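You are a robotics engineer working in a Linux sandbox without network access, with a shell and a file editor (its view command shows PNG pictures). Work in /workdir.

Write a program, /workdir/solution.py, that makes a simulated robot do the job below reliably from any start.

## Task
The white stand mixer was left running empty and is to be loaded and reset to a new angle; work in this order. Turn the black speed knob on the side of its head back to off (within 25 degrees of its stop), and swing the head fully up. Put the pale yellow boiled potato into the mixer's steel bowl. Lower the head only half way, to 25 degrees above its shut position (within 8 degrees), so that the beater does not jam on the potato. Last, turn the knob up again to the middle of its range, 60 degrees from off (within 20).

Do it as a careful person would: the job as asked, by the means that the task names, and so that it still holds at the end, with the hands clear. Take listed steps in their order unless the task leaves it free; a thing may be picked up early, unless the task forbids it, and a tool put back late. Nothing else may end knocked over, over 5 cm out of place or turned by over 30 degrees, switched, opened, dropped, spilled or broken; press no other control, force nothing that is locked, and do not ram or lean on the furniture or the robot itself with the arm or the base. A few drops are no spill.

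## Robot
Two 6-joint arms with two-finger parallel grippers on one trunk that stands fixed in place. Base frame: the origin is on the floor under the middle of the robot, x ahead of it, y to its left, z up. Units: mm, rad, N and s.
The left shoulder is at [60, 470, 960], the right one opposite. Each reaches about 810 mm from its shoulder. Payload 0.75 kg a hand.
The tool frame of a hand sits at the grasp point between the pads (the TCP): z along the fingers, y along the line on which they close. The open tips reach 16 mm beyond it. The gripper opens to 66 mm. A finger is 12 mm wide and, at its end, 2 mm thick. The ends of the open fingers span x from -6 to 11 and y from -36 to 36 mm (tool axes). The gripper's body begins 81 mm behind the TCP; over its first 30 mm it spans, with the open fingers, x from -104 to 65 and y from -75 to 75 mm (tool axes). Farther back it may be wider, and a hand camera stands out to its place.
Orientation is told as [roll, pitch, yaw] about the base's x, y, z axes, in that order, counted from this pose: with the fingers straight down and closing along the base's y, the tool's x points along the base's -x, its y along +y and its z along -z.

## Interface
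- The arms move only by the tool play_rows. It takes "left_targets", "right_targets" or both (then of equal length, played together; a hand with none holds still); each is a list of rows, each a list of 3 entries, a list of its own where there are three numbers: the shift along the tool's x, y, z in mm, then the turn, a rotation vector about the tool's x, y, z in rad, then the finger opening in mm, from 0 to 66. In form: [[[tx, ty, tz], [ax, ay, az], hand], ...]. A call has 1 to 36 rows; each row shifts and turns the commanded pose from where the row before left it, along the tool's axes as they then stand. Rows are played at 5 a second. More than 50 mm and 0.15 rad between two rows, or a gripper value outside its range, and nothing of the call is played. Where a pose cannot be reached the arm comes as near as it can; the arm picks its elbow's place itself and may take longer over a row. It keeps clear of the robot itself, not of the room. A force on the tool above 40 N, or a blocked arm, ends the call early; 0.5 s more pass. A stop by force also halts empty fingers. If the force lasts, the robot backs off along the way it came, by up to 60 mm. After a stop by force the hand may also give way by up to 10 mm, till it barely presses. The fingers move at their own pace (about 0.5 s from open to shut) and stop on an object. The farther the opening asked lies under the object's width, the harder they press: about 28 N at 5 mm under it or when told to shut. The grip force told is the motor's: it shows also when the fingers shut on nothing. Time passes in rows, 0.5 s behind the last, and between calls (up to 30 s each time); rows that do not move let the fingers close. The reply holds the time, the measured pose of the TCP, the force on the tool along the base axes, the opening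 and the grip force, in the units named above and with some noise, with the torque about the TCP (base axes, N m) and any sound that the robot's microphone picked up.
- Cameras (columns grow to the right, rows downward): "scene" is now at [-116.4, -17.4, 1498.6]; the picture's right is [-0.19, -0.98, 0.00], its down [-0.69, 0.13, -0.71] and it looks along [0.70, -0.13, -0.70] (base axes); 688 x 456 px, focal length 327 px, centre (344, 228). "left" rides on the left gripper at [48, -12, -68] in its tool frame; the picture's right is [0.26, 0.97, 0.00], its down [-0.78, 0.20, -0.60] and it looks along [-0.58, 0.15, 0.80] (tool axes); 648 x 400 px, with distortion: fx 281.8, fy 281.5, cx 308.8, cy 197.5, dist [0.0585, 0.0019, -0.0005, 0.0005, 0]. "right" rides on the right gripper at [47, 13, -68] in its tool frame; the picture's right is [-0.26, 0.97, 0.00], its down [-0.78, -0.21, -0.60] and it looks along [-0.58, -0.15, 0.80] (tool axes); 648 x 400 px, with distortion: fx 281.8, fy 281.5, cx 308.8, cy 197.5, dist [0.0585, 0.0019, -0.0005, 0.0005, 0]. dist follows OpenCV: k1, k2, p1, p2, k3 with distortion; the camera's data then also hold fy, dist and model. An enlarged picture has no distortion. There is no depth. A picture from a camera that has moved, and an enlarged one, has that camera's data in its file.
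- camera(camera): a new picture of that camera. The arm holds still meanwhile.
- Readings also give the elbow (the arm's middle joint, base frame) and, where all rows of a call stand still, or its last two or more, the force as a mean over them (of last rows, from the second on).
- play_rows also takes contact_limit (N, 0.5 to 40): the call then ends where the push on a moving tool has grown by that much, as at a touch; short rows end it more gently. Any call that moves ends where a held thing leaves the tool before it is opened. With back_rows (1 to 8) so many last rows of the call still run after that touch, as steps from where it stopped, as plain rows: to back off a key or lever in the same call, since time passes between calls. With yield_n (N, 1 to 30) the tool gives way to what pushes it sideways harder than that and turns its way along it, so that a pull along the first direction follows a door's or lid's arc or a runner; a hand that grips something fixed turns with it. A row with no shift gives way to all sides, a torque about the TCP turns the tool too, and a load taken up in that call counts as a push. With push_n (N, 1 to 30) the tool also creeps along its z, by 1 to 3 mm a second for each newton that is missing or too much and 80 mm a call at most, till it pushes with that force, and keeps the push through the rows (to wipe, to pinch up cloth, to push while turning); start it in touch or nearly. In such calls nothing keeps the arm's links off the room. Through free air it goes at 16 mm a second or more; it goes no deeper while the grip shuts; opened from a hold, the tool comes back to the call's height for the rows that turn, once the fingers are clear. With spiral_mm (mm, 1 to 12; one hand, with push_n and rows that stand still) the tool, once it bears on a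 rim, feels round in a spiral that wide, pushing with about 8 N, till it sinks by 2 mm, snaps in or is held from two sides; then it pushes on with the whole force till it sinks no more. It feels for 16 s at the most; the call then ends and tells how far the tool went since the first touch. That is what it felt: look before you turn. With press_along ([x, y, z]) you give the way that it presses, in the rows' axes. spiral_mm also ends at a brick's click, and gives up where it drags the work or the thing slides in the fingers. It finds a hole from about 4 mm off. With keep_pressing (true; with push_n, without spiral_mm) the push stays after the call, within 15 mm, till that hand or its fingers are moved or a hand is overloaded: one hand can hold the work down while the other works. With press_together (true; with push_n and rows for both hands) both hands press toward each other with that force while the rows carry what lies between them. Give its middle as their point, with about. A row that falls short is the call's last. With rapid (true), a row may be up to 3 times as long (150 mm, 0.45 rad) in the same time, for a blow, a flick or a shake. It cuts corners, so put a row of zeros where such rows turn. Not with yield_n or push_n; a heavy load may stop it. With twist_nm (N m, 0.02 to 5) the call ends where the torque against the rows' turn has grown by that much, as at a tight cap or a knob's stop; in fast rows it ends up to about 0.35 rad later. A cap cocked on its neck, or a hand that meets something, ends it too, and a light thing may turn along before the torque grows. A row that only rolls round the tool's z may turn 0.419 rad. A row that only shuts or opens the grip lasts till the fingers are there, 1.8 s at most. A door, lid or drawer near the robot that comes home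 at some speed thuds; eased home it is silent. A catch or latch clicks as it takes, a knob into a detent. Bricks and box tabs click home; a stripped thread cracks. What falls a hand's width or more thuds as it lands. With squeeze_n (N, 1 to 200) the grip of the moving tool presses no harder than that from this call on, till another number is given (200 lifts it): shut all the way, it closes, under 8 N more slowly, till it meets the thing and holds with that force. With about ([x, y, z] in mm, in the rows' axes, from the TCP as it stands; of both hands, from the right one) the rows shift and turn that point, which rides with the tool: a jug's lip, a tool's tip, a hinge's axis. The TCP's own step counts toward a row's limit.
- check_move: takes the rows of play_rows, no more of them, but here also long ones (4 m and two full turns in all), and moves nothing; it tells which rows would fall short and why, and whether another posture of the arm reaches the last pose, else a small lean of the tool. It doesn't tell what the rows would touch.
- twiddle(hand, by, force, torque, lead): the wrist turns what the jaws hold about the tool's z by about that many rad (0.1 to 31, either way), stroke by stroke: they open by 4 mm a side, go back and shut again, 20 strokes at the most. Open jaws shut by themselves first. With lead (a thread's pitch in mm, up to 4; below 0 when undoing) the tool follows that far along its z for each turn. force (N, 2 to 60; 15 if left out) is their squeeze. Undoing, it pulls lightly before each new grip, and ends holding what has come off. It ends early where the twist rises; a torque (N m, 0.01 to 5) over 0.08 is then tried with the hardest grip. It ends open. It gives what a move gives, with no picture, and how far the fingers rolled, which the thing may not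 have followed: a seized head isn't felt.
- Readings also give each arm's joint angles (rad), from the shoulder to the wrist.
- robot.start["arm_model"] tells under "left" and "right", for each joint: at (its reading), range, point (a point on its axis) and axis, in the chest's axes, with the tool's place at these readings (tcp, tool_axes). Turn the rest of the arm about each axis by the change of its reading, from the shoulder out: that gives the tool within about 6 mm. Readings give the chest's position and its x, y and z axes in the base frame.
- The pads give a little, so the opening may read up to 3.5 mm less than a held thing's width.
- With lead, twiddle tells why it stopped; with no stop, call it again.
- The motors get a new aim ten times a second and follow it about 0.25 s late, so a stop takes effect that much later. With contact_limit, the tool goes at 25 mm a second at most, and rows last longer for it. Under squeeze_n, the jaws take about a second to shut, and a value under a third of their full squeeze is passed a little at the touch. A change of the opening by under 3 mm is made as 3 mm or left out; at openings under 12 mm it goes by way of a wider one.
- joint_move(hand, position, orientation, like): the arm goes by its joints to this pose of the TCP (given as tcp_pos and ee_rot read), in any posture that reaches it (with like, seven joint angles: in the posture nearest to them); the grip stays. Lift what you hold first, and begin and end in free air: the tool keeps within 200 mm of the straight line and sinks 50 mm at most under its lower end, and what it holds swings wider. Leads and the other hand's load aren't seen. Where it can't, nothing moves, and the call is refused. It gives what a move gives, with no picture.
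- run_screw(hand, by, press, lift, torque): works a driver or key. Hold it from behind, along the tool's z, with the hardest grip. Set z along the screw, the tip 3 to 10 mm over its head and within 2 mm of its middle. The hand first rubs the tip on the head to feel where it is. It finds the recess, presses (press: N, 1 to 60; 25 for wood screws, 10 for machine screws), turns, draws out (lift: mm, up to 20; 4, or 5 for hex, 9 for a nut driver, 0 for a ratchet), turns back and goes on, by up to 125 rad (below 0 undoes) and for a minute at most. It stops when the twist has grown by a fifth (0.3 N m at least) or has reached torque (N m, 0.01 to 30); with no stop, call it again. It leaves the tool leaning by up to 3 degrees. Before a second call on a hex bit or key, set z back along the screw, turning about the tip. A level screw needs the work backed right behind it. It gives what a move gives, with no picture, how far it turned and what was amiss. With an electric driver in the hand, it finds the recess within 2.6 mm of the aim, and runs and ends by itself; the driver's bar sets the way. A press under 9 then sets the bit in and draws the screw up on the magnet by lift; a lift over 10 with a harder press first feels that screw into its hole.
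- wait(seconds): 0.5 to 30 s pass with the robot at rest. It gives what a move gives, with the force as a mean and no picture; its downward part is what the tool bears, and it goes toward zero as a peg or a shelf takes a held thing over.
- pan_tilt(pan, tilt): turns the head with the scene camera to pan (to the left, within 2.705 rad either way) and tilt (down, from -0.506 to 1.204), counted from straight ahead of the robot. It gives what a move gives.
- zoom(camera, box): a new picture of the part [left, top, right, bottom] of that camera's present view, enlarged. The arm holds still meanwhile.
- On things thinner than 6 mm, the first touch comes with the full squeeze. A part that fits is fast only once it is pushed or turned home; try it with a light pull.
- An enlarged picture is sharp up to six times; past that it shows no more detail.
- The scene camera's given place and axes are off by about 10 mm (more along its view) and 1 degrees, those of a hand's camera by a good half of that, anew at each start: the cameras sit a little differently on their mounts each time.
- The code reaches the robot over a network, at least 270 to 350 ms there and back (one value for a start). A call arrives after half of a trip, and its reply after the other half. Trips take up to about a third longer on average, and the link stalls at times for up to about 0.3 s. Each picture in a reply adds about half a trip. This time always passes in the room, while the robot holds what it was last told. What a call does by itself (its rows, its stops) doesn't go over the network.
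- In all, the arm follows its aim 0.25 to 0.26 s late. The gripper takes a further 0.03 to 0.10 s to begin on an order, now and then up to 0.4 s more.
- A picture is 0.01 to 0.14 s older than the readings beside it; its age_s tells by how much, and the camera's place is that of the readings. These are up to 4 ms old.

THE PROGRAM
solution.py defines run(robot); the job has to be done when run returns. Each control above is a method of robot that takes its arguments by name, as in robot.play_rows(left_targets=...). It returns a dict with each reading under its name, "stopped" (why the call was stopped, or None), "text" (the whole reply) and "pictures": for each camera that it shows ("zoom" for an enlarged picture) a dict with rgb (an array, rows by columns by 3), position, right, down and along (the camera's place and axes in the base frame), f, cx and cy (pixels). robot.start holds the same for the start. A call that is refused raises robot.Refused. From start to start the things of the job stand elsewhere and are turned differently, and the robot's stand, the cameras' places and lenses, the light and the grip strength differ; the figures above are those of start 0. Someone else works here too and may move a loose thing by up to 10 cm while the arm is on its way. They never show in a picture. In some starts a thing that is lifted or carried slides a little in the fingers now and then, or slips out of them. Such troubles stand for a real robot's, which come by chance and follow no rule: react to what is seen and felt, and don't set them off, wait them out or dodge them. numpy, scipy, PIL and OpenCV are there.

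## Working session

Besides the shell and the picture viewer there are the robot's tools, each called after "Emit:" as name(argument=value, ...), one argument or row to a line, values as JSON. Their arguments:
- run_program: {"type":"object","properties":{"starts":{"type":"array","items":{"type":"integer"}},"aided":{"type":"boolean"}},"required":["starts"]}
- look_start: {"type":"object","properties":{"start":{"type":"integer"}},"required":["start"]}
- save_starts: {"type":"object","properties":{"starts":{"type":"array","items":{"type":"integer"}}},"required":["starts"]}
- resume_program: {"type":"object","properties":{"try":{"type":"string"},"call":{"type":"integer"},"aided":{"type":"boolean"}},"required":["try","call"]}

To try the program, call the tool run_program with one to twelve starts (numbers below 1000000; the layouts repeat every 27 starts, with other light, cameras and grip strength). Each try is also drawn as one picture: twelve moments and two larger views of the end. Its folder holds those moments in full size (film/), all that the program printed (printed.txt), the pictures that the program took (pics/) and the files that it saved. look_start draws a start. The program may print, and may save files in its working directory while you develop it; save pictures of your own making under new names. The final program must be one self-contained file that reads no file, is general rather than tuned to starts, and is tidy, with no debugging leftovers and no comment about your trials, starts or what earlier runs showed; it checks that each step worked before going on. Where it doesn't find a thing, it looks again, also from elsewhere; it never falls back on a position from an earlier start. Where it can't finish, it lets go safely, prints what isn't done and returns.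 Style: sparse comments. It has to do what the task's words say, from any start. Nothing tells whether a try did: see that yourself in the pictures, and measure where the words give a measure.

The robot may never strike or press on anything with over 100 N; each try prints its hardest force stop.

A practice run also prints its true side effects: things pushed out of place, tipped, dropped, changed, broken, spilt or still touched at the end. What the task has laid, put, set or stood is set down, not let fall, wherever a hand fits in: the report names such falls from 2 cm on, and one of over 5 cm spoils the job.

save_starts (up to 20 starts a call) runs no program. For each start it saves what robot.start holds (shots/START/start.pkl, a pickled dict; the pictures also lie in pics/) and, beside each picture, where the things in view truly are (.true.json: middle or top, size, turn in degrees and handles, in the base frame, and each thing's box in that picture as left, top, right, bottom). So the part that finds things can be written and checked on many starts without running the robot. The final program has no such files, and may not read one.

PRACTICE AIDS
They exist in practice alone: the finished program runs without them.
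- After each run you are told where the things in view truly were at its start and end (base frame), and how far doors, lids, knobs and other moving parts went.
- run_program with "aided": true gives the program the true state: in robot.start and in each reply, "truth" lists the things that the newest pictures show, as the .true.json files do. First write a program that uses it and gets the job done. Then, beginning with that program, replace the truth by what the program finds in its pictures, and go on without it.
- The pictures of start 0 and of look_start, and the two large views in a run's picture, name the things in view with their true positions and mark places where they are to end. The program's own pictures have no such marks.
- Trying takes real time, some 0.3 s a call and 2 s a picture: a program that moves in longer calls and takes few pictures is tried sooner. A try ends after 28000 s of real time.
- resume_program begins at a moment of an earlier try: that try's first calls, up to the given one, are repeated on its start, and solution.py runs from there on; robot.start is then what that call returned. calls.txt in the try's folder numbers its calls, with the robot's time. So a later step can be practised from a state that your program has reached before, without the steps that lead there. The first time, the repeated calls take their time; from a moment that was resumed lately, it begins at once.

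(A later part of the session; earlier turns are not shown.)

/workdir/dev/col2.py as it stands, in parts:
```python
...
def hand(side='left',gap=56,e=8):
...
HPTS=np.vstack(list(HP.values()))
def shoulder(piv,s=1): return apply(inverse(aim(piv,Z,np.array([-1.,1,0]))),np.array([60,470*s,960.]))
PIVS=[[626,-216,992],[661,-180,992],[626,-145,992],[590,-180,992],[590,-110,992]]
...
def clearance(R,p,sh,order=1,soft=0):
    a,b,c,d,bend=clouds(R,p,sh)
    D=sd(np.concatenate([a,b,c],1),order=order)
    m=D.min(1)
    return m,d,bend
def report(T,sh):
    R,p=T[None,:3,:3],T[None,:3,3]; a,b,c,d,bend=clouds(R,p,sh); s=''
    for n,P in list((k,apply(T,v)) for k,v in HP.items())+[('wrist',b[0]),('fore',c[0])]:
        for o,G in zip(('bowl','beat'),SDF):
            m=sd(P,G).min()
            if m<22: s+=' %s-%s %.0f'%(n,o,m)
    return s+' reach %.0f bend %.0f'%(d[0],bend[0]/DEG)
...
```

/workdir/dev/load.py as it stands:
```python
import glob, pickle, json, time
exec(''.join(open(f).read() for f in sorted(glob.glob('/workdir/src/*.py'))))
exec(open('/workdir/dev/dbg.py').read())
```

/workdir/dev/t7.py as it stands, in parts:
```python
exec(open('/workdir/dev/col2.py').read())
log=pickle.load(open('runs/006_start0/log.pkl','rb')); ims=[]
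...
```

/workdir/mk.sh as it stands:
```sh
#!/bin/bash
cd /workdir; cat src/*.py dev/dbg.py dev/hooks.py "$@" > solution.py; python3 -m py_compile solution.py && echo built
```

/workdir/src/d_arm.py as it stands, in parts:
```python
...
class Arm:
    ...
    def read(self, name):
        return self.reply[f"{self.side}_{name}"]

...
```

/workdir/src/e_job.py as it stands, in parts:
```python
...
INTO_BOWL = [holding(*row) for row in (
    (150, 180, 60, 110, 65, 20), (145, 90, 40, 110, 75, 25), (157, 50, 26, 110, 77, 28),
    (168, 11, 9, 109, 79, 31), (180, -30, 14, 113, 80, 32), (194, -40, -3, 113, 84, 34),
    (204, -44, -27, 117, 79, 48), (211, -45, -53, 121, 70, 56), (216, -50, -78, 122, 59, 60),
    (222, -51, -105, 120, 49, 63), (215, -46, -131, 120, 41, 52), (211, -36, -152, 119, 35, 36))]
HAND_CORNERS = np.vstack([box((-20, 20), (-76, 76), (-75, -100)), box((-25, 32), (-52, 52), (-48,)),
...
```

Emit:
run_program(
  starts=[116,146,150,152,156,165,3,0],
  aided=true,
)

```text
start 116: the program ran to its end; ended at 335 s after 173 calls; force stops 0; side effects: none; picture: runs/031_start116/film.png
truly, at the start (base frame, mm): stand mixer speed dial middle [539.0, -232.0, 1048.0], turned to 60.0 degrees (shut 0.0, open 120.0); stand mixer head middle [538.0, -128.0, 1046.0], turned to -0.0 degrees (shut 0.0, open 50.0); boiled potato middle [654.0, 217.0, 781.0], turned -76.0 degrees; mixer bowl middle [468.0, -84.0, 876.0], turned -135.0 degrees
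truly, at the end (base frame, mm): stand mixer speed dial middle [558.0, -251.0, 1064.0], turned to 60.2 degrees (shut 0.0, open 120.0); stand mixer head middle [561.0, -151.0, 1092.0], turned to 24.1 degrees (shut 0.0, open 50.0); boiled potato middle [505.0, -72.0, 828.0], turned -86.0 degrees; mixer bowl middle [468.0, -84.0, 876.0], turned -135.0 degrees; stand mixer beater middle [465.0, -54.0, 984.0], turned to 16032.5 degrees (shut 0.0, open 180.0); stand mixer middle [530.0, -120.0, 872.0], turned -135.0 degrees
truly, parts that move: stand mixer speed dial turns from 0 (shut) to 120 (open) degrees: 60 at the start, -0 to 60.5 on the way, 60.2 at the end; stand mixer head turns from 0 (shut) to 50 (open) degrees: -0 at the start, -0 to 50 on the way, 24.1 at the end; stand mixer beater turns from 0 (shut) to 180 (open) degrees: 6714.6 at the start, 6714.6 to 16032.5 on the way, 16032.5 at the end
true-plan 1:-4,5,2 2:-5,3,0 4:-7,5,-1 7:-10,5,1 9:-13,4,3 11:-14,6,4
Done.

start 146: the program ran to its end; ended at 295 s after 158 calls; force stops 0; side effects: none; picture: runs/031_start146/film.png
truly, at the start (base frame, mm): stand mixer speed dial middle [539.0, -232.0, 1048.0], turned to 60.0 degrees (shut 0.0, open 120.0); stand mixer head middle [538.0, -128.0, 1046.0], turned to -0.0 degrees (shut 0.0, open 50.0); boiled potato middle [626.0, 182.0, 781.0], turned -24.0 degrees; mixer bowl middle [468.0, -84.0, 876.0], turned -135.0 degrees
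truly, at the end (base frame, mm): stand mixer speed dial middle [559.0, -251.0, 1064.0], turned to 60.3 degrees (shut 0.0, open 120.0); stand mixer head middle [562.0, -151.0, 1092.0], turned to 24.4 degrees (shut 0.0, open 50.0); boiled potato middle [507.0, -68.0, 830.0], turned -130.0 degrees; mixer bowl middle [468.0, -84.0, 876.0], turned -135.0 degrees; stand mixer beater middle [464.0, -54.0, 985.0], turned to 15064.1 degrees (shut 0.0, open 180.0); stand mixer middle [530.0, -120.0, 872.0], turned -135.0 degrees
truly, parts that move: stand mixer speed dial turns from 0 (shut) to 120 (open) degrees: 60 at the start, -0 to 60.8 on the way, 60.3 at the end; stand mixer head turns from 0 (shut) to 50 (open) degrees: -0 at the start, -0 to 50 on the way, 24.4 at the end; stand mixer beater turns from 0 (shut) to 180 (open) degrees: 6271.8 at the start, 6271.8 to 15064.1 on the way, 15064.1 at the end
Trying to put the potato into the bowl: the potato is not where it was
true-plan 1:-4,1,6 2:-4,0,1 4:-6,3,-0 7:-7,0,2 9:-9,2,-1 11:-9,3,-1
Done.

start 150: the program ran to its end; ended at 349 s after 179 calls; force stops 2, the hardest at 40 N; side effects: none; picture: runs/031_start150/film.png
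truly, at the start (base frame, mm): stand mixer speed dial middle [539.0, -161.0, 1048.0], turned to 60.0 degrees (shut 0.0, open 120.0); stand mixer head middle [538.0, -57.0, 1046.0], turned to -0.0 degrees (shut 0.0, open 50.0); boiled potato middle [633.0, 279.0, 781.0], turned 42.0 degrees; mixer bowl middle [468.0, -13.0, 876.0], turned -135.0 degrees
truly, at the end (base frame, mm): stand mixer speed dial middle [559.0, -182.0, 1064.0], turned to 60.2 degrees (shut 0.0, open 120.0); stand mixer head middle [563.0, -82.0, 1094.0], turned to 25.5 degrees (shut 0.0, open 50.0); boiled potato middle [494.0, -20.0, 829.0], turned 30.0 degrees; mixer bowl middle [468.0, -13.0, 876.0], turned -135.0 degrees; stand mixer beater middle [464.0, 17.0, 989.0], turned to 16792.1 degrees (shut 0.0, open 180.0); stand mixer middle [530.0, -50.0, 872.0], turned -135.0 degrees
truly, parts that move: stand mixer speed dial turns from 0 (shut) to 120 (open) degrees: 60 at the start, 0 to 60.5 on the way, 60.2 at the end; stand mixer head turns from 0 (shut) to 50 (open) degrees: -0 at the start, -0 to 50 on the way, 25.5 at the end; stand mixer beater turns from 0 (shut) to 180 (open) degrees: 6336.6 at the start, 6336.6 to 16792.1 on the way, 16792.1 at the end
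  !! right t 109.5 stopped in row 4 (right hand): the force on the tool passed its limit at 40 N (the readings
true-plan 1:-10,3,5 2:-3,-1,1 4:-2,3,-0 7:-2,4,-1 9:-4,6,-4 11:-6,6,-1
  !! right t 269.5 stopped in row 6 (right hand): the force on the tool passed its limit at 40 N (the readings
Done.

start 152: the program ran to its end; ended at 285 s after 151 calls; force stops 0; side effects: none; picture: runs/031_start152/film.png
truly, at the start (base frame, mm): stand mixer speed dial middle [539.0, -232.0, 1048.0], turned to 60.0 degrees (shut 0.0, open 120.0); stand mixer head middle [538.0, -128.0, 1046.0], turned to -0.0 degrees (shut 0.0, open 50.0); boiled potato middle [554.0, 130.0, 781.0], turned -135.0 degrees; mixer bowl middle [468.0, -84.0, 876.0], turned -135.0 degrees
truly, at the end (base frame, mm): stand mixer speed dial middle [558.0, -251.0, 1064.0], turned to 60.3 degrees (shut 0.0, open 120.0); stand mixer head middle [561.0, -151.0, 1092.0], turned to 24.2 degrees (shut 0.0, open 50.0); boiled potato middle [503.0, -80.0, 829.0], turned -153.0 degrees; mixer bowl middle [468.0, -84.0, 876.0], turned -135.0 degrees; stand mixer beater middle [464.0, -54.0, 984.0], turned to 15175.7 degrees (shut 0.0, open 180.0); stand mixer middle [530.0, -120.0, 872.0], turned -135.0 degrees
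truly, parts that move: stand mixer speed dial turns from 0 (shut) to 120 (open) degrees: 60 at the start, -0 to 60.7 on the way, 60.3 at the end; stand mixer head turns from 0 (shut) to 50 (open) degrees: -0 at the start, -0 to 50 on the way, 24.2 at the end; stand mixer beater turns from 0 (shut) to 180 (open) degrees: 6257.4 at the start, 6257.4 to 15175.7 on the way, 15175.7 at the end
true-plan 1:-8,1,-1 2:-4,2,2 4:-2,5,-0 7:-3,4,0 9:-4,5,0 11:-5,6,0
Done.

start 156: the program ran to its end; ended at 317 s after 166 calls; force stops 0; side effects: none; picture: runs/031_start156/film.png
truly, at the start (base frame, mm): stand mixer speed dial middle [504.0, -196.0, 1048.0], turned to 60.0 degrees (shut 0.0, open 120.0); stand mixer head middle [503.0, -92.0, 1046.0], turned to -0.0 degrees (shut 0.0, open 50.0); boiled potato middle [593.0, 243.0, 781.0], turned 75.0 degrees; mixer bowl middle [433.0, -48.0, 876.0], turned -135.0 degrees
truly, at the end (base frame, mm): stand mixer speed dial middle [523.0, -216.0, 1064.0], turned to 59.8 degrees (shut 0.0, open 120.0); stand mixer head middle [526.0, -115.0, 1092.0], turned to 24.1 degrees (shut 0.0, open 50.0); boiled potato middle [467.0, -33.0, 829.0], turned 19.0 degrees; mixer bowl middle [433.0, -48.0, 876.0], turned -135.0 degrees; stand mixer beater middle [429.0, -19.0, 984.0], turned to 15474.5 degrees (shut 0.0, open 180.0); stand mixer middle [495.0, -85.0, 872.0], turned -135.0 degrees
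truly, parts that move: stand mixer speed dial turns from 0 (shut) to 120 (open) degrees: 60 at the start, -0 to 62.8 on the way, 59.8 at the end; stand mixer head turns from 0 (shut) to 50 (open) degrees: -0 at the start, -0 to 50 on the way, 24.1 at the end; stand mixer beater turns from 0 (shut) to 180 (open) degrees: 6250.2 at the start, 6250.2 to 15474.5 on the way, 15474.5 at the end
true-plan 1:-7,1,-4 2:-8,2,-7 4:-5,-0,-5 7:-7,-1,-5 9:-7,0,-2 11:-5,1,0
Done.

start 165: the program ran to its end; ended at 329 s after 167 calls; force stops 1, the hardest at 40 N; side effects: none; picture: runs/031_start165/film.png
truly, at the start (base frame, mm): stand mixer speed dial middle [504.0, -126.0, 1048.0], turned to 60.0 degrees (shut 0.0, open 120.0); stand mixer head middle [503.0, -22.0, 1046.0], turned to -0.0 degrees (shut 0.0, open 50.0); boiled potato middle [611.0, 301.0, 781.0], turned 102.0 degrees; mixer bowl middle [433.0, 22.0, 876.0], turned -135.0 degrees
truly, at the end (base frame, mm): stand mixer speed dial middle [523.0, -145.0, 1064.0], turned to 60.2 degrees (shut 0.0, open 120.0); stand mixer head middle [527.0, -45.0, 1093.0], turned to 24.7 degrees (shut 0.0, open 50.0); boiled potato middle [468.0, 35.0, 829.0], turned 53.0 degrees; mixer bowl middle [433.0, 22.0, 876.0], turned -135.0 degrees; stand mixer beater middle [429.0, 52.0, 986.0], turned to 17166.5 degrees (shut 0.0, open 180.0); stand mixer middle [495.0, -14.0, 872.0], turned -135.0 degrees
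truly, parts that move: stand mixer speed dial turns from 0 (shut) to 120 (open) degrees: 60 at the start, 0 to 60.4 on the way, 60.2 at the end; stand mixer head turns from 0 (shut) to 50 (open) degrees: -0 at the start, -0 to 50 on the way, 24.7 at the end; stand mixer beater turns from 0 (shut) to 180 (open) degrees: 6358.2 at the start, 6358.2 to 17166.5 on the way, 17166.5 at the end
  !! right t 110.9 stopped in row 3 (right hand): the force on the tool passed its limit at 40 N (the readings
true-plan 1:-4,1,7 2:-3,-2,2 4:-3,1,1 7:-5,3,-2 9:-4,4,-3 11:-5,2,-1
Done.

start 3: the program ran to its end; ended at 328 s after 170 calls; force stops 0; side effects: none; picture: runs/031_start3/film.png
truly, at the start (base frame, mm): stand mixer speed dial middle [504.0, -126.0, 1048.0], turned to 60.0 degrees (shut 0.0, open 120.0); stand mixer head middle [503.0, -22.0, 1046.0], turned to -0.0 degrees (shut 0.0, open 50.0); boiled potato middle [611.0, 301.0, 781.0], turned 102.0 degrees; mixer bowl middle [433.0, 22.0, 876.0], turned -135.0 degrees
truly, at the end (base frame, mm): stand mixer speed dial middle [523.0, -146.0, 1064.0], turned to 60.2 degrees (shut 0.0, open 120.0); stand mixer head middle [527.0, -46.0, 1093.0], turned to 24.7 degrees (shut 0.0, open 50.0); boiled potato middle [473.0, 34.0, 829.0], turned 96.0 degrees; mixer bowl middle [433.0, 22.0, 876.0], turned -135.0 degrees; stand mixer beater middle [429.0, 52.0, 986.0], turned to 16471.7 degrees (shut 0.0, open 180.0); stand mixer middle [495.0, -14.0, 872.0], turned -135.0 degrees
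truly, parts that move: stand mixer speed dial turns from 0 (shut) to 120 (open) degrees: 60 at the start, -0 to 60.9 on the way, 60.2 at the end; stand mixer head turns from 0 (shut) to 50 (open) degrees: -0 at the start, -0 to 50 on the way, 24.7 at the end; stand mixer beater turns from 0 (shut) to 180 (open) degrees: 6293.4 at the start, 6293.4 to 16471.7 on the way, 16471.7 at the end
true-plan 1:-7,3,10 2:-5,0,3 4:-3,3,1 7:-6,5,-1 9:-10,4,-3 11:-12,3,1
Done.

start 0: the program ran to its end; ended at 341 s after 179 calls; force stops 0; side effects: none; picture: runs/031_start0/film.png
truly, at the start (base frame, mm): stand mixer speed dial middle [574.0, -196.0, 1048.0], turned to 60.0 degrees (shut 0.0, open 120.0); stand mixer head middle [574.0, -92.0, 1046.0], turned to -0.0 degrees (shut 0.0, open 50.0); boiled potato middle [687.0, 229.0, 781.0], turned -178.0 degrees; mixer bowl middle [503.0, -48.0, 876.0], turned -135.0 degrees
truly, at the end (base frame, mm): stand mixer speed dial middle [593.0, -215.0, 1063.0], turned to 60.3 degrees (shut 0.0, open 120.0); stand mixer head middle [596.0, -115.0, 1091.0], turned to 23.8 degrees (shut 0.0, open 50.0); boiled potato middle [540.0, -20.0, 831.0], turned 21.0 degrees; mixer bowl middle [503.0, -48.0, 876.0], turned -135.0 degrees; stand mixer beater middle [500.0, -19.0, 983.0], turned to 15654.5 degrees (shut 0.0, open 180.0); stand mixer middle [566.0, -85.0, 872.0], turned -135.0 degrees
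truly, parts that move: stand mixer speed dial turns from 0 (shut) to 120 (open) degrees: 60 at the start, -0 to 60.7 on the way, 60.3 at the end; stand mixer head turns from 0 (shut) to 50 (open) degrees: -0 at the start, -0 to 50 on the way, 23.8 at the end; stand mixer beater turns from 0 (shut) to 180 (open) degrees: 6624.6 at the start, 6624.6 to 15654.5 on the way, 15654.5 at the end
Trying to put the potato into the bowl: the potato is not where it was
true-plan 1:-4,1,4 2:-2,-1,2 4:-2,-1,3 7:-2,-1,3 9:-2,-1,3 11:-1,-1,4
Done.
```

```bash
cd /workdir && grep -h "yellow in bowl" runs/031*/full.txt | tr '\n' ' '; echo; grep -B3 -A6 "!!" runs/031_start150/full.txt | cut -c1-420; for d in runs/031*; do grep -A7 "hand_over" $d/full.txt | tail -7 | grep -E "locate|track|put_in" | cut -c1-44 | tr '\n' ' '; echo; done; cat dev/col2.py
```

```text
 yellow in bowl 0.311  yellow in bowl 0.461  yellow in bowl 0.495  yellow in bowl 0.130  yellow in bowl 0.529  yellow in bowl 0.528  yellow in bowl 0.349  yellow in bowl 0.483 
 #7 locate sup 0.82 [18.1 -9.   1.5] [ 0.6 -0.7  2.6]
 #8 locate sup 0.63 [-1.6  0.4  2.4] [-0.   0.2 -0.3]
 grip right 10.8 32.5 t 95.8
  !! right t 109.5 stopped in row 4 (right hand): the force on the tool passed its limit at 40 N (the readings are from after the stop); the commanded pose is now the measured one [] F [5.4 7.  8.6] q [0.9, 0.39, 0.0, 0.82, 2.48, -0.8, -0.26] time: 109.5|left_tcp_pos: [300.8, 469.5, 1160.0]|left_ee_rot: [-0.003, 0.009, 0.002]|left_ft_force: [-1.0, 1.2, -2.4]|left_wrist_torque: [-0.09, -0.24, -0.06]|left_finger_gap: 6
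== swing t 109.5 peak F 32  gaps 65.6 10.8
 swing right 27.6/3.1/-13,-7,10 34.7/3.0/-13,-5,7 42.4/2.1/-11,-10,7 46.9/1.1/-8,-13,20 49.8/-0.4/-8,-20,24 51.7/-1.3/3,8,-9
 #9 head sup 0.83 angle 49.7 [ 0.8 -0.3  1.1  0.   0.   0.7]
 #10 potato (array([659.6, 272.3, 779. ]), array([ 51.9, 252.2,  -2.9]), 63)
 #11 potato (array([636.7, 275.1, 775.3]), array([-22.9,   2.8,  -3.7]), 51)
== choose_grasp t 128.1 peak F 27 (np.float64(161.32654995438628), 30, 0) gaps 65.6 65.6
--
 #23 locate sup 0.80 [21.4 -9.2  5.4] [-0.5 -0.8  2.6]
 #24 locate sup 0.60 [-2.1 -2.1  1.8] [ 0.1  0.4 -1. ]
 grip right 10.8 33.0 t 267.6
  !! right t 269.5 stopped in row 6 (right hand): the force on the tool passed its limit at 40 N (the readings are from after the stop); the commanded pose is now the measured one [] F [-10.3 -12.4  -6.3] q [0.92, 0.37, 0.0, 0.89, 2.36, -0.77, -0.22] time: 269.5|left_tcp_pos: [299.8, 470.3, 1162.1]|left_ee_rot: [-0.004, 0.0, 0.005]|left_ft_force: [0.1, -0.1, 0.0]|left_wrist_torque: [0.01, -0.01, 0.0]|left_finger_gap:
== swing t 269.5 peak F 31  gaps 65.6 10.8
 swing right 48.2/-5.1/-2,-6,16
 #25 head sup 0.84 angle 48.3 [0.7 0.2 0.4 0.  0.  0. ]
 #26 locate sup 0.80 [ 20.5 -10.1   5. ] [-0.5 -0.7  2.5]
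 #27 locate sup 0.61 [-2.2 -1.7  1.6] [-0.3  0.6 -0.9]
 grip right 10.8 32.8 t 299.9
 #21 locate sup 0.84 [ 9.1  1.8 -2.9] [ 0.4   #22 track 0.85 [-0.6  1.1  0.7] [ 0.3  0.1   #23 track 0.88 [-0.1 -0.1 -1.6] [ 0.7  0.1   #24 track 0.85 [ 0.5 -0.6  0.3] [ 0.2 -0.    #25 track 0.90 [ 0.  -0.1  0.7] [0. 0. 0.] == put_in_bowl t 273.2 peak F 26 True gaps 6 
 #17 locate sup 0.87 [-11.4  10.4  -9.3] [2.  #18 track 0.73 [-0.8  0.7  0.9] [ 0.3  0.1   #19 track 0.78 [-0.8 -1.6 -0.3] [ 0.3 -0.    #20 track 0.83 [ 0.8 -1.4  0.1] [ 0.5  0.3   #21 track 0.88 [ 0.4  0.3 -1.4] [0.1 0.2 0. == put_in_bowl t 261.5 peak F 22 True gaps 6 
 #17 locate sup 0.79 [-11.   11.   -6.7] [1.  #18 track 0.86 [-2.1  0.3  2.5] [0.1 0.1 0.  #19 track 0.91 [-0.7 -1.7  0.6] [ 0.4 -0.    #20 track 0.85 [ 0.3 -1.7  1.2] [ 0.3 -0.3   #21 track 0.89 [ 0.6  0.6 -0.7] [-0.1  0.2  == put_in_bowl t 225.0 peak F 24 True gaps 6 
 #17 locate sup 0.87 [-18.8  -3.6   6.1] [ 0  #18 track 0.82 [-5.1  1.2  0.8] [ 0.7  0.1   #19 track 0.92 [-0.9 -2.6  0.4] [ 0.2 -0.1   #20 track 0.98 [-0.4 -1.1  0.8] [ 0.  -0.3   #21 track 0.91 [ 0.4  0.4 -2.2] [0.  0.2 0. == put_in_bowl t 248.2 peak F 36 True gaps 6 
 #14 locate sup 0.94 [-13.4   4.7 -10.6] [ 3  #15 track 0.88 [-3.2 -1.1 -2.1] [ 0.6  0.2   #16 track 0.93 [-0.5 -1.5 -0.1] [ 0.  -0.2   #17 track 0.97 [ 0.5 -0.9 -0. ] [-0.  -0.2   #18 track 1.00 [ 1.1  0.8 -0.6] [-0.1  0.5  == put_in_bowl t 213.7 peak F 24 True gaps 6 
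 #17 locate sup 0.94 [-6.  -4.5 -3.4] [ 0.3   #18 track 0.86 [-0.1 -0.9 -1.8] [-0.2  0.1   #19 track 0.78 [ 0.4 -0.8 -0.4] [-0.  -0.2   #20 track 0.98 [-0.3 -0.4 -0.4] [ 0.3 -0.2   #21 track 0.84 [0.7 0.6 1. ] [-0.2  0.2 -0. == put_in_bowl t 248.3 peak F 24 True gaps 6 
 #17 locate sup 0.91 [-3.8 -9.3  7.6] [-1.1   #18 track 0.68 [0.3 0.7 2.1] [ 0.5 -0.1 -0.  #19 track 0.83 [-0.4 -2.9 -0.1] [ 0.4 -0.1   #20 track 0.92 [ 0.6 -1.1  0.5] [ 0.2 -0.    #21 track 0.00 [0. 0. 0.] [0. 0. 0.] == put_in_bowl t 257.0 peak F 30 True gaps 6 
 #17 locate sup 0.82 [-5.7 -0.2  5.6] [-0.6   #18 track 0.77 [-3.1  0.5  4.5] [0.7 0.  0.  #19 track 0.88 [-2.  -2.5 -0.1] [ 0.4  0.1   #20 track 0.85 [-0.1 -0.9  0.6] [ 0.3 -0.2   #21 track 0.86 [ 0.7  0.9 -1.7] [-0.3  0.3  == put_in_bowl t 252.5 peak F 30 True gaps 6 
exec(open('/workdir/dev/load.py').read())
import os
from scipy.spatial import cKDTree
from scipy.ndimage import distance_transform_edt
from scipy.optimize import minimize
def shell(xs,ys,zs,step=8,edge=5):
    out=[]
    for st,need in ((edge,2),(step*1.5,1)):
        g=[np.linspace(a,b,max(2,int(np.ceil((b-a)/st))+1)) for a,b in (xs,ys,zs)]
        P=np.stack(np.meshgrid(*g,indexing='ij'),-1).reshape(-1,3); k=((P==P.min(0))|(P==P.max(0))).sum(1)
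        out.append(P[k>=2] if need==2 else P[k==1])
    return np.vstack(out)
def line(a,b,step=7):
    n=int(np.linalg.norm(np.subtract(a,b))/step)+2; return np.linspace(a,b,n)
def hand(side='left',gap=56,e=8):
    P={'rail':shell((-20,20),(-76,76),(-100,-75),edge=e),'motor':shell((-36,17),(-21,21),(-135,-100),edge=e),'d405':apply(pose((-82,0,-122))@turn(25*DEG*Y),shell((-21,21),(-22,22),(-12,12),edge=e)),'arm':shell((-62,-36),(-15,15),(-140,-120),edge=e),
       'cam':apply(pose((53.5,-12 if side=='left' else 12,-80))@turn(-37*DEG*Y),shell((-8.5,8.5),(-9,9),(-8.5,8.5),edge=e))}
    f=[]
    for s in (1,-1):
        f+=[shell((-20,20),sorted((s*gap/2,s*(gap/2+20))),(-75,-58),edge=e)]
        for xs in ((-20,-25,-10,-1),(22,32,15,9)):
            c=[(x,s*(gap/2+y),z) for x,y,z in zip(xs,(18,18,10,2),(-58,-48,-14,16))]
            f+=[line(a,b) for a,b in zip(c,c[1:])]
    P['fing']=np.vstack(f)
    return P
WRIST=shell((-38,16),(-31,31),(-215,-135),edge=8)
FORE=np.vstack([shell((-22,22),(-36,36),(-90,15),edge=10),shell((-22,22),(-22,22),(-200,-90),edge=20,step=20)])
PROF=np.array([(0,-185),(42,-185),(60,-175),(77,-157),(89,-130),(95,-100),(97,-70),(98,-41)],float)
def bowl_d(P):
    q=np.c_[np.hypot(P[:,0]-206,P[:,1]),P[:,2]]; a,b=PROF[:-1],PROF[1:]; t=np.clip(((q[:,None]-a)*(b-a)).sum(2)/((b-a)**2).sum(1),0,1)
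    d=np.linalg.norm(q[:,None]-a-t[...,None]*(b-a),axis=2).min(1)
    out=(q[:,1]<-41)&((q[:,1]<-180)|(q[:,0]>np.interp(q[:,1],PROF[1:,1],PROF[1:,0])))
    return d,out
U=lifted(50*DEG)
BPROF=((8,-57),(46,-65),(54.5,-77),(54.5,-127),(49,-141),(18,-166),(5,-171))
BEAT=Solid('b',0,*[ring((206,0,z),Z,r,32) for r,z in BPROF]).moved(U)
OBST=[BEAT,HEAD[0].moved(U),Solid('hub',0,ring((206,0,0),Z,45),ring((206,0,-26),Z,45)).moved(U),Solid('shaft',0,ring((206,0,0),Z,8),ring((206,0,-60),Z,8)).moved(U),Solid('c',0,slab(-6,89,63,10,-192),slab(-22,77,52,10,-8))]
LO=np.array([20.,-230,-200]); ST=2.0; N=np.array([230,230,230])
if not os.path.exists('/workdir/tmp/sdf.npy'):
    D=np.zeros((2,*N),np.float32)
    g=np.stack(np.meshgrid(np.arange(N[1]),np.arange(N[2]),indexing='ij'),-1).reshape(-1,2)
    ins=np.zeros(N,bool)
    for i in range(N[0]):
        P=LO+ST*np.c_[np.full(len(g),i),g]; d,out=bowl_d(P)
        D[0,i]=np.where(out,np.abs(d-1.5)-1.5,d).reshape(N[1:])
        D[1,i]=np.min([o.distance(P) for o in OBST],0).reshape(N[1:])
    e=distance_transform_edt(D[1]>0)*ST-1.2
    D[1]=np.where(D[1]>0,np.maximum(D[1],e),D[1])
    np.save('/workdir/tmp/sdf.npy',D)
SDF=np.load('/workdir/tmp/sdf.npy'); BOTH=SDF.min(0)
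from scipy.ndimage import map_coordinates
def sd(P,G=None,order=1):
    G=BOTH if G is None else G
    c=(P-LO)/ST
    if order==0:
        i=np.clip(c+0.5,0,N-1).astype(np.int32); return G[i[...,0],i[...,1],i[...,2]]
    return map_coordinates(G,np.moveaxis(c,-1,0),order=1,mode='nearest')
HP=hand(); POT=(3,0,6)
sph=unit(np.random.default_rng(0).normal(size=(60,3)))
HPTS=np.vstack(list(HP.values()))
def shoulder(piv,s=1): return apply(inverse(aim(piv,Z,np.array([-1.,1,0]))),np.array([60,470*s,960.]))
PIVS=[[626,-216,992],[661,-180,992],[626,-145,992],[590,-180,992],[590,-110,992]]
def links(R,p,sh):
    """batched: wrist and forearm frames"""
    z=R[:,:,2]; w=p-200*z; v=w-sh; d=np.linalg.norm(v,axis=1); dc=np.minimum(d,605); e1=v/d[:,None]; up=unit(Z-e1*e1[:,2:])
    a=(dc**2+305.9**2-300**2)/(2*dc); el=sh+a[:,None]*e1+np.sqrt(305.9**2-a**2)[:,None]*up
    u=unit(w-el); y=unit(np.cross(u,z))
    return np.stack([np.cross(y,z),y,z],2),np.stack([np.cross(y,u),y,u],2),w,d,np.arccos((u*z).sum(1))
def clouds(R,p,sh):
    Rw,Rf,w,d,bend=links(R,p,sh)
    f=lambda R,p,P: np.einsum('nij,kj->nki',R,P,optimize=True)+p[:,None]
    return f(R,p,HPTS),f(Rw,p,WRIST),f(Rf,w,FORE),d,bend
def clearance(R,p,sh,order=1,soft=0):
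    a,b,c,d,bend=clouds(R,p,sh)
    D=sd(np.concatenate([a,b,c],1),order=order)
    m=D.min(1)
    return m,d,bend
def report(T,sh):
    R,p=T[None,:3,:3],T[None,:3,3]; a,b,c,d,bend=clouds(R,p,sh); s=''
    for n,P in list((k,apply(T,v)) for k,v in HP.items())+[('wrist',b[0]),('fore',c[0])]:
        for o,G in zip(('bowl','beat'),SDF):
            m=sd(P,G).min()
            if m<22: s+=' %s-%s %.0f'%(n,o,m)
    return s+' reach %.0f bend %.0f'%(d[0],bend[0]/DEG)
def rot(az,tilt,roll):
    """az: where the wrist lies seen from the tip (0 = nose side); roll 0 = small camera below"""
    return Rotation.from_euler('ZYZ',np.c_[az,tilt,roll]).as_matrix()@np.diag([1.,-1,-1])
```

```bash
cd /workdir && cat > dev/s17.py <<'E'
exec(open('/workdir/dev/col2.py').read())
HP = hand('right'); HPTS = np.vstack(list(HP.values()))
np.set_printoptions(precision=0, suppress=True, linewidth=200)
for off in ((0,0,0), (-4,2,0), (-7,3,0), (-12,5,2), (4,0,0), (8,0,0), (0,-4,0), (0,4,0)):
    R = np.array([s[:3,:3] for s in INTO_BOWL]); p = np.array([s[:3,3] + off for s in INTO_BOWL])
    print(off, np.min([clearance(R, p, shoulder(pv, -1))[0] for pv in PIVS], 0))
for s in INTO_BOWL[1:]: print(report(s, shoulder(PIVS[0], -1)))
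E
python3 dev/s17.py
```

```text
(0, 0, 0) [110.  50.  33.  17.   8.  11.  10.   8.   7.  14.  12.  10.]
(-4, 2, 0) [110.  49.  35.  14.   7.   8.   6.   6.   8.  14.  11.   8.]
(-7, 3, 0) [110.  48.  36.  13.   8.   5.   3.   2.   7.  12.   9.   6.]
(-12, 5, 2) [110.  45.  34.   9.   3.   0.  -1.  -1.   2.   8.   6.   3.]
(4, 0, 0) [111.  52.  33.  16.  10.  10.   8.   5.   6.  13.  10.   7.]
(8, 0, 0) [113.  50.  31.  15.   6.   8.   6.   2.   4.  12.   8.   5.]
(0, -4, 0) [107.  47.  29.  15.   9.   7.   6.   5.   7.  10.   9.   7.]
(0, 4, 0) [113.  52.  37.  15.   7.   9.   7.   6.   8.  14.  11.   7.]
 reach 358 bend 45
 reach 381 bend 43
 rail-bowl 21 rail-beat 17 cam-bowl 19 fing-bowl 18 reach 404 bend 42
 rail-bowl 19 rail-beat 13 d405-beat 21 cam-bowl 8 fing-beat 14 reach 447 bend 42
 rail-bowl 13 d405-beat 11 cam-bowl 12 fing-beat 13 wrist-bowl 20 reach 447 bend 45
 rail-bowl 11 rail-beat 14 motor-bowl 15 d405-beat 10 cam-bowl 11 fing-beat 13 wrist-bowl 11 reach 458 bend 44
 rail-bowl 10 rail-beat 11 motor-bowl 11 d405-beat 10 cam-bowl 10 fing-beat 21 wrist-bowl 8 reach 473 bend 41
 rail-bowl 14 rail-beat 9 motor-bowl 17 d405-beat 11 arm-beat 20 cam-bowl 14 fing-bowl 19 wrist-bowl 7 reach 493 bend 37
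 rail-bowl 18 rail-beat 18 d405-beat 15 arm-beat 22 fing-bowl 14 wrist-bowl 17 reach 505 bend 35
 rail-bowl 15 d405-beat 15 cam-bowl 19 fing-bowl 13 wrist-bowl 15 wrist-beat 21 fore-beat 18 reach 517 bend 38
 rail-bowl 11 d405-beat 22 cam-bowl 16 fing-bowl 12 wrist-bowl 11 wrist-beat 15 fore-bowl 19 fore-beat 16 reach 520 bend 39
```

```bash
cd /workdir && python3 - <<'E'
import glob
def rep(old, new):
    f = [f for f in glob.glob('src/*.py') if old in open(f).read()][0]; s = open(f).read(); assert s.count(old) == 1; open(f, 'w').write(s.replace(old, new))
rep('''(145, 90, 40, 110, 75, 25), (157, 50, 26, 110, 77, 28),
    (168, 11, 9, 109, 79, 31), (180, -30, 14, 113, 80, 32), (194, -40, -3, 113, 84, 34),
    (204, -44, -27, 117, 79, 48), (211, -45, -53, 121, 70, 56), (216, -50, -78, 122, 59, 60),
    (222, -51, -105, 120, 49, 63), (215, -46, -131, 120, 41, 52), (211, -36, -152, 119, 35, 36))]''',
'''(148, 90, 40, 110, 75, 25), (160, 50, 26, 110, 77, 28),
    (172, 11, 9, 109, 79, 31), (184, -31, 14, 113, 80, 32), (198, -41, -3, 113, 84, 34),
    (208, -45, -27, 117, 79, 48), (215, -46, -53, 121, 70, 56), (221, -51, -78, 122, 59, 60),
    (228, -52, -105, 120, 49, 63), (221, -47, -131, 120, 41, 52), (217, -37, -152, 119, 35, 36))]''')
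E
./mk.sh
```

```text
built
```

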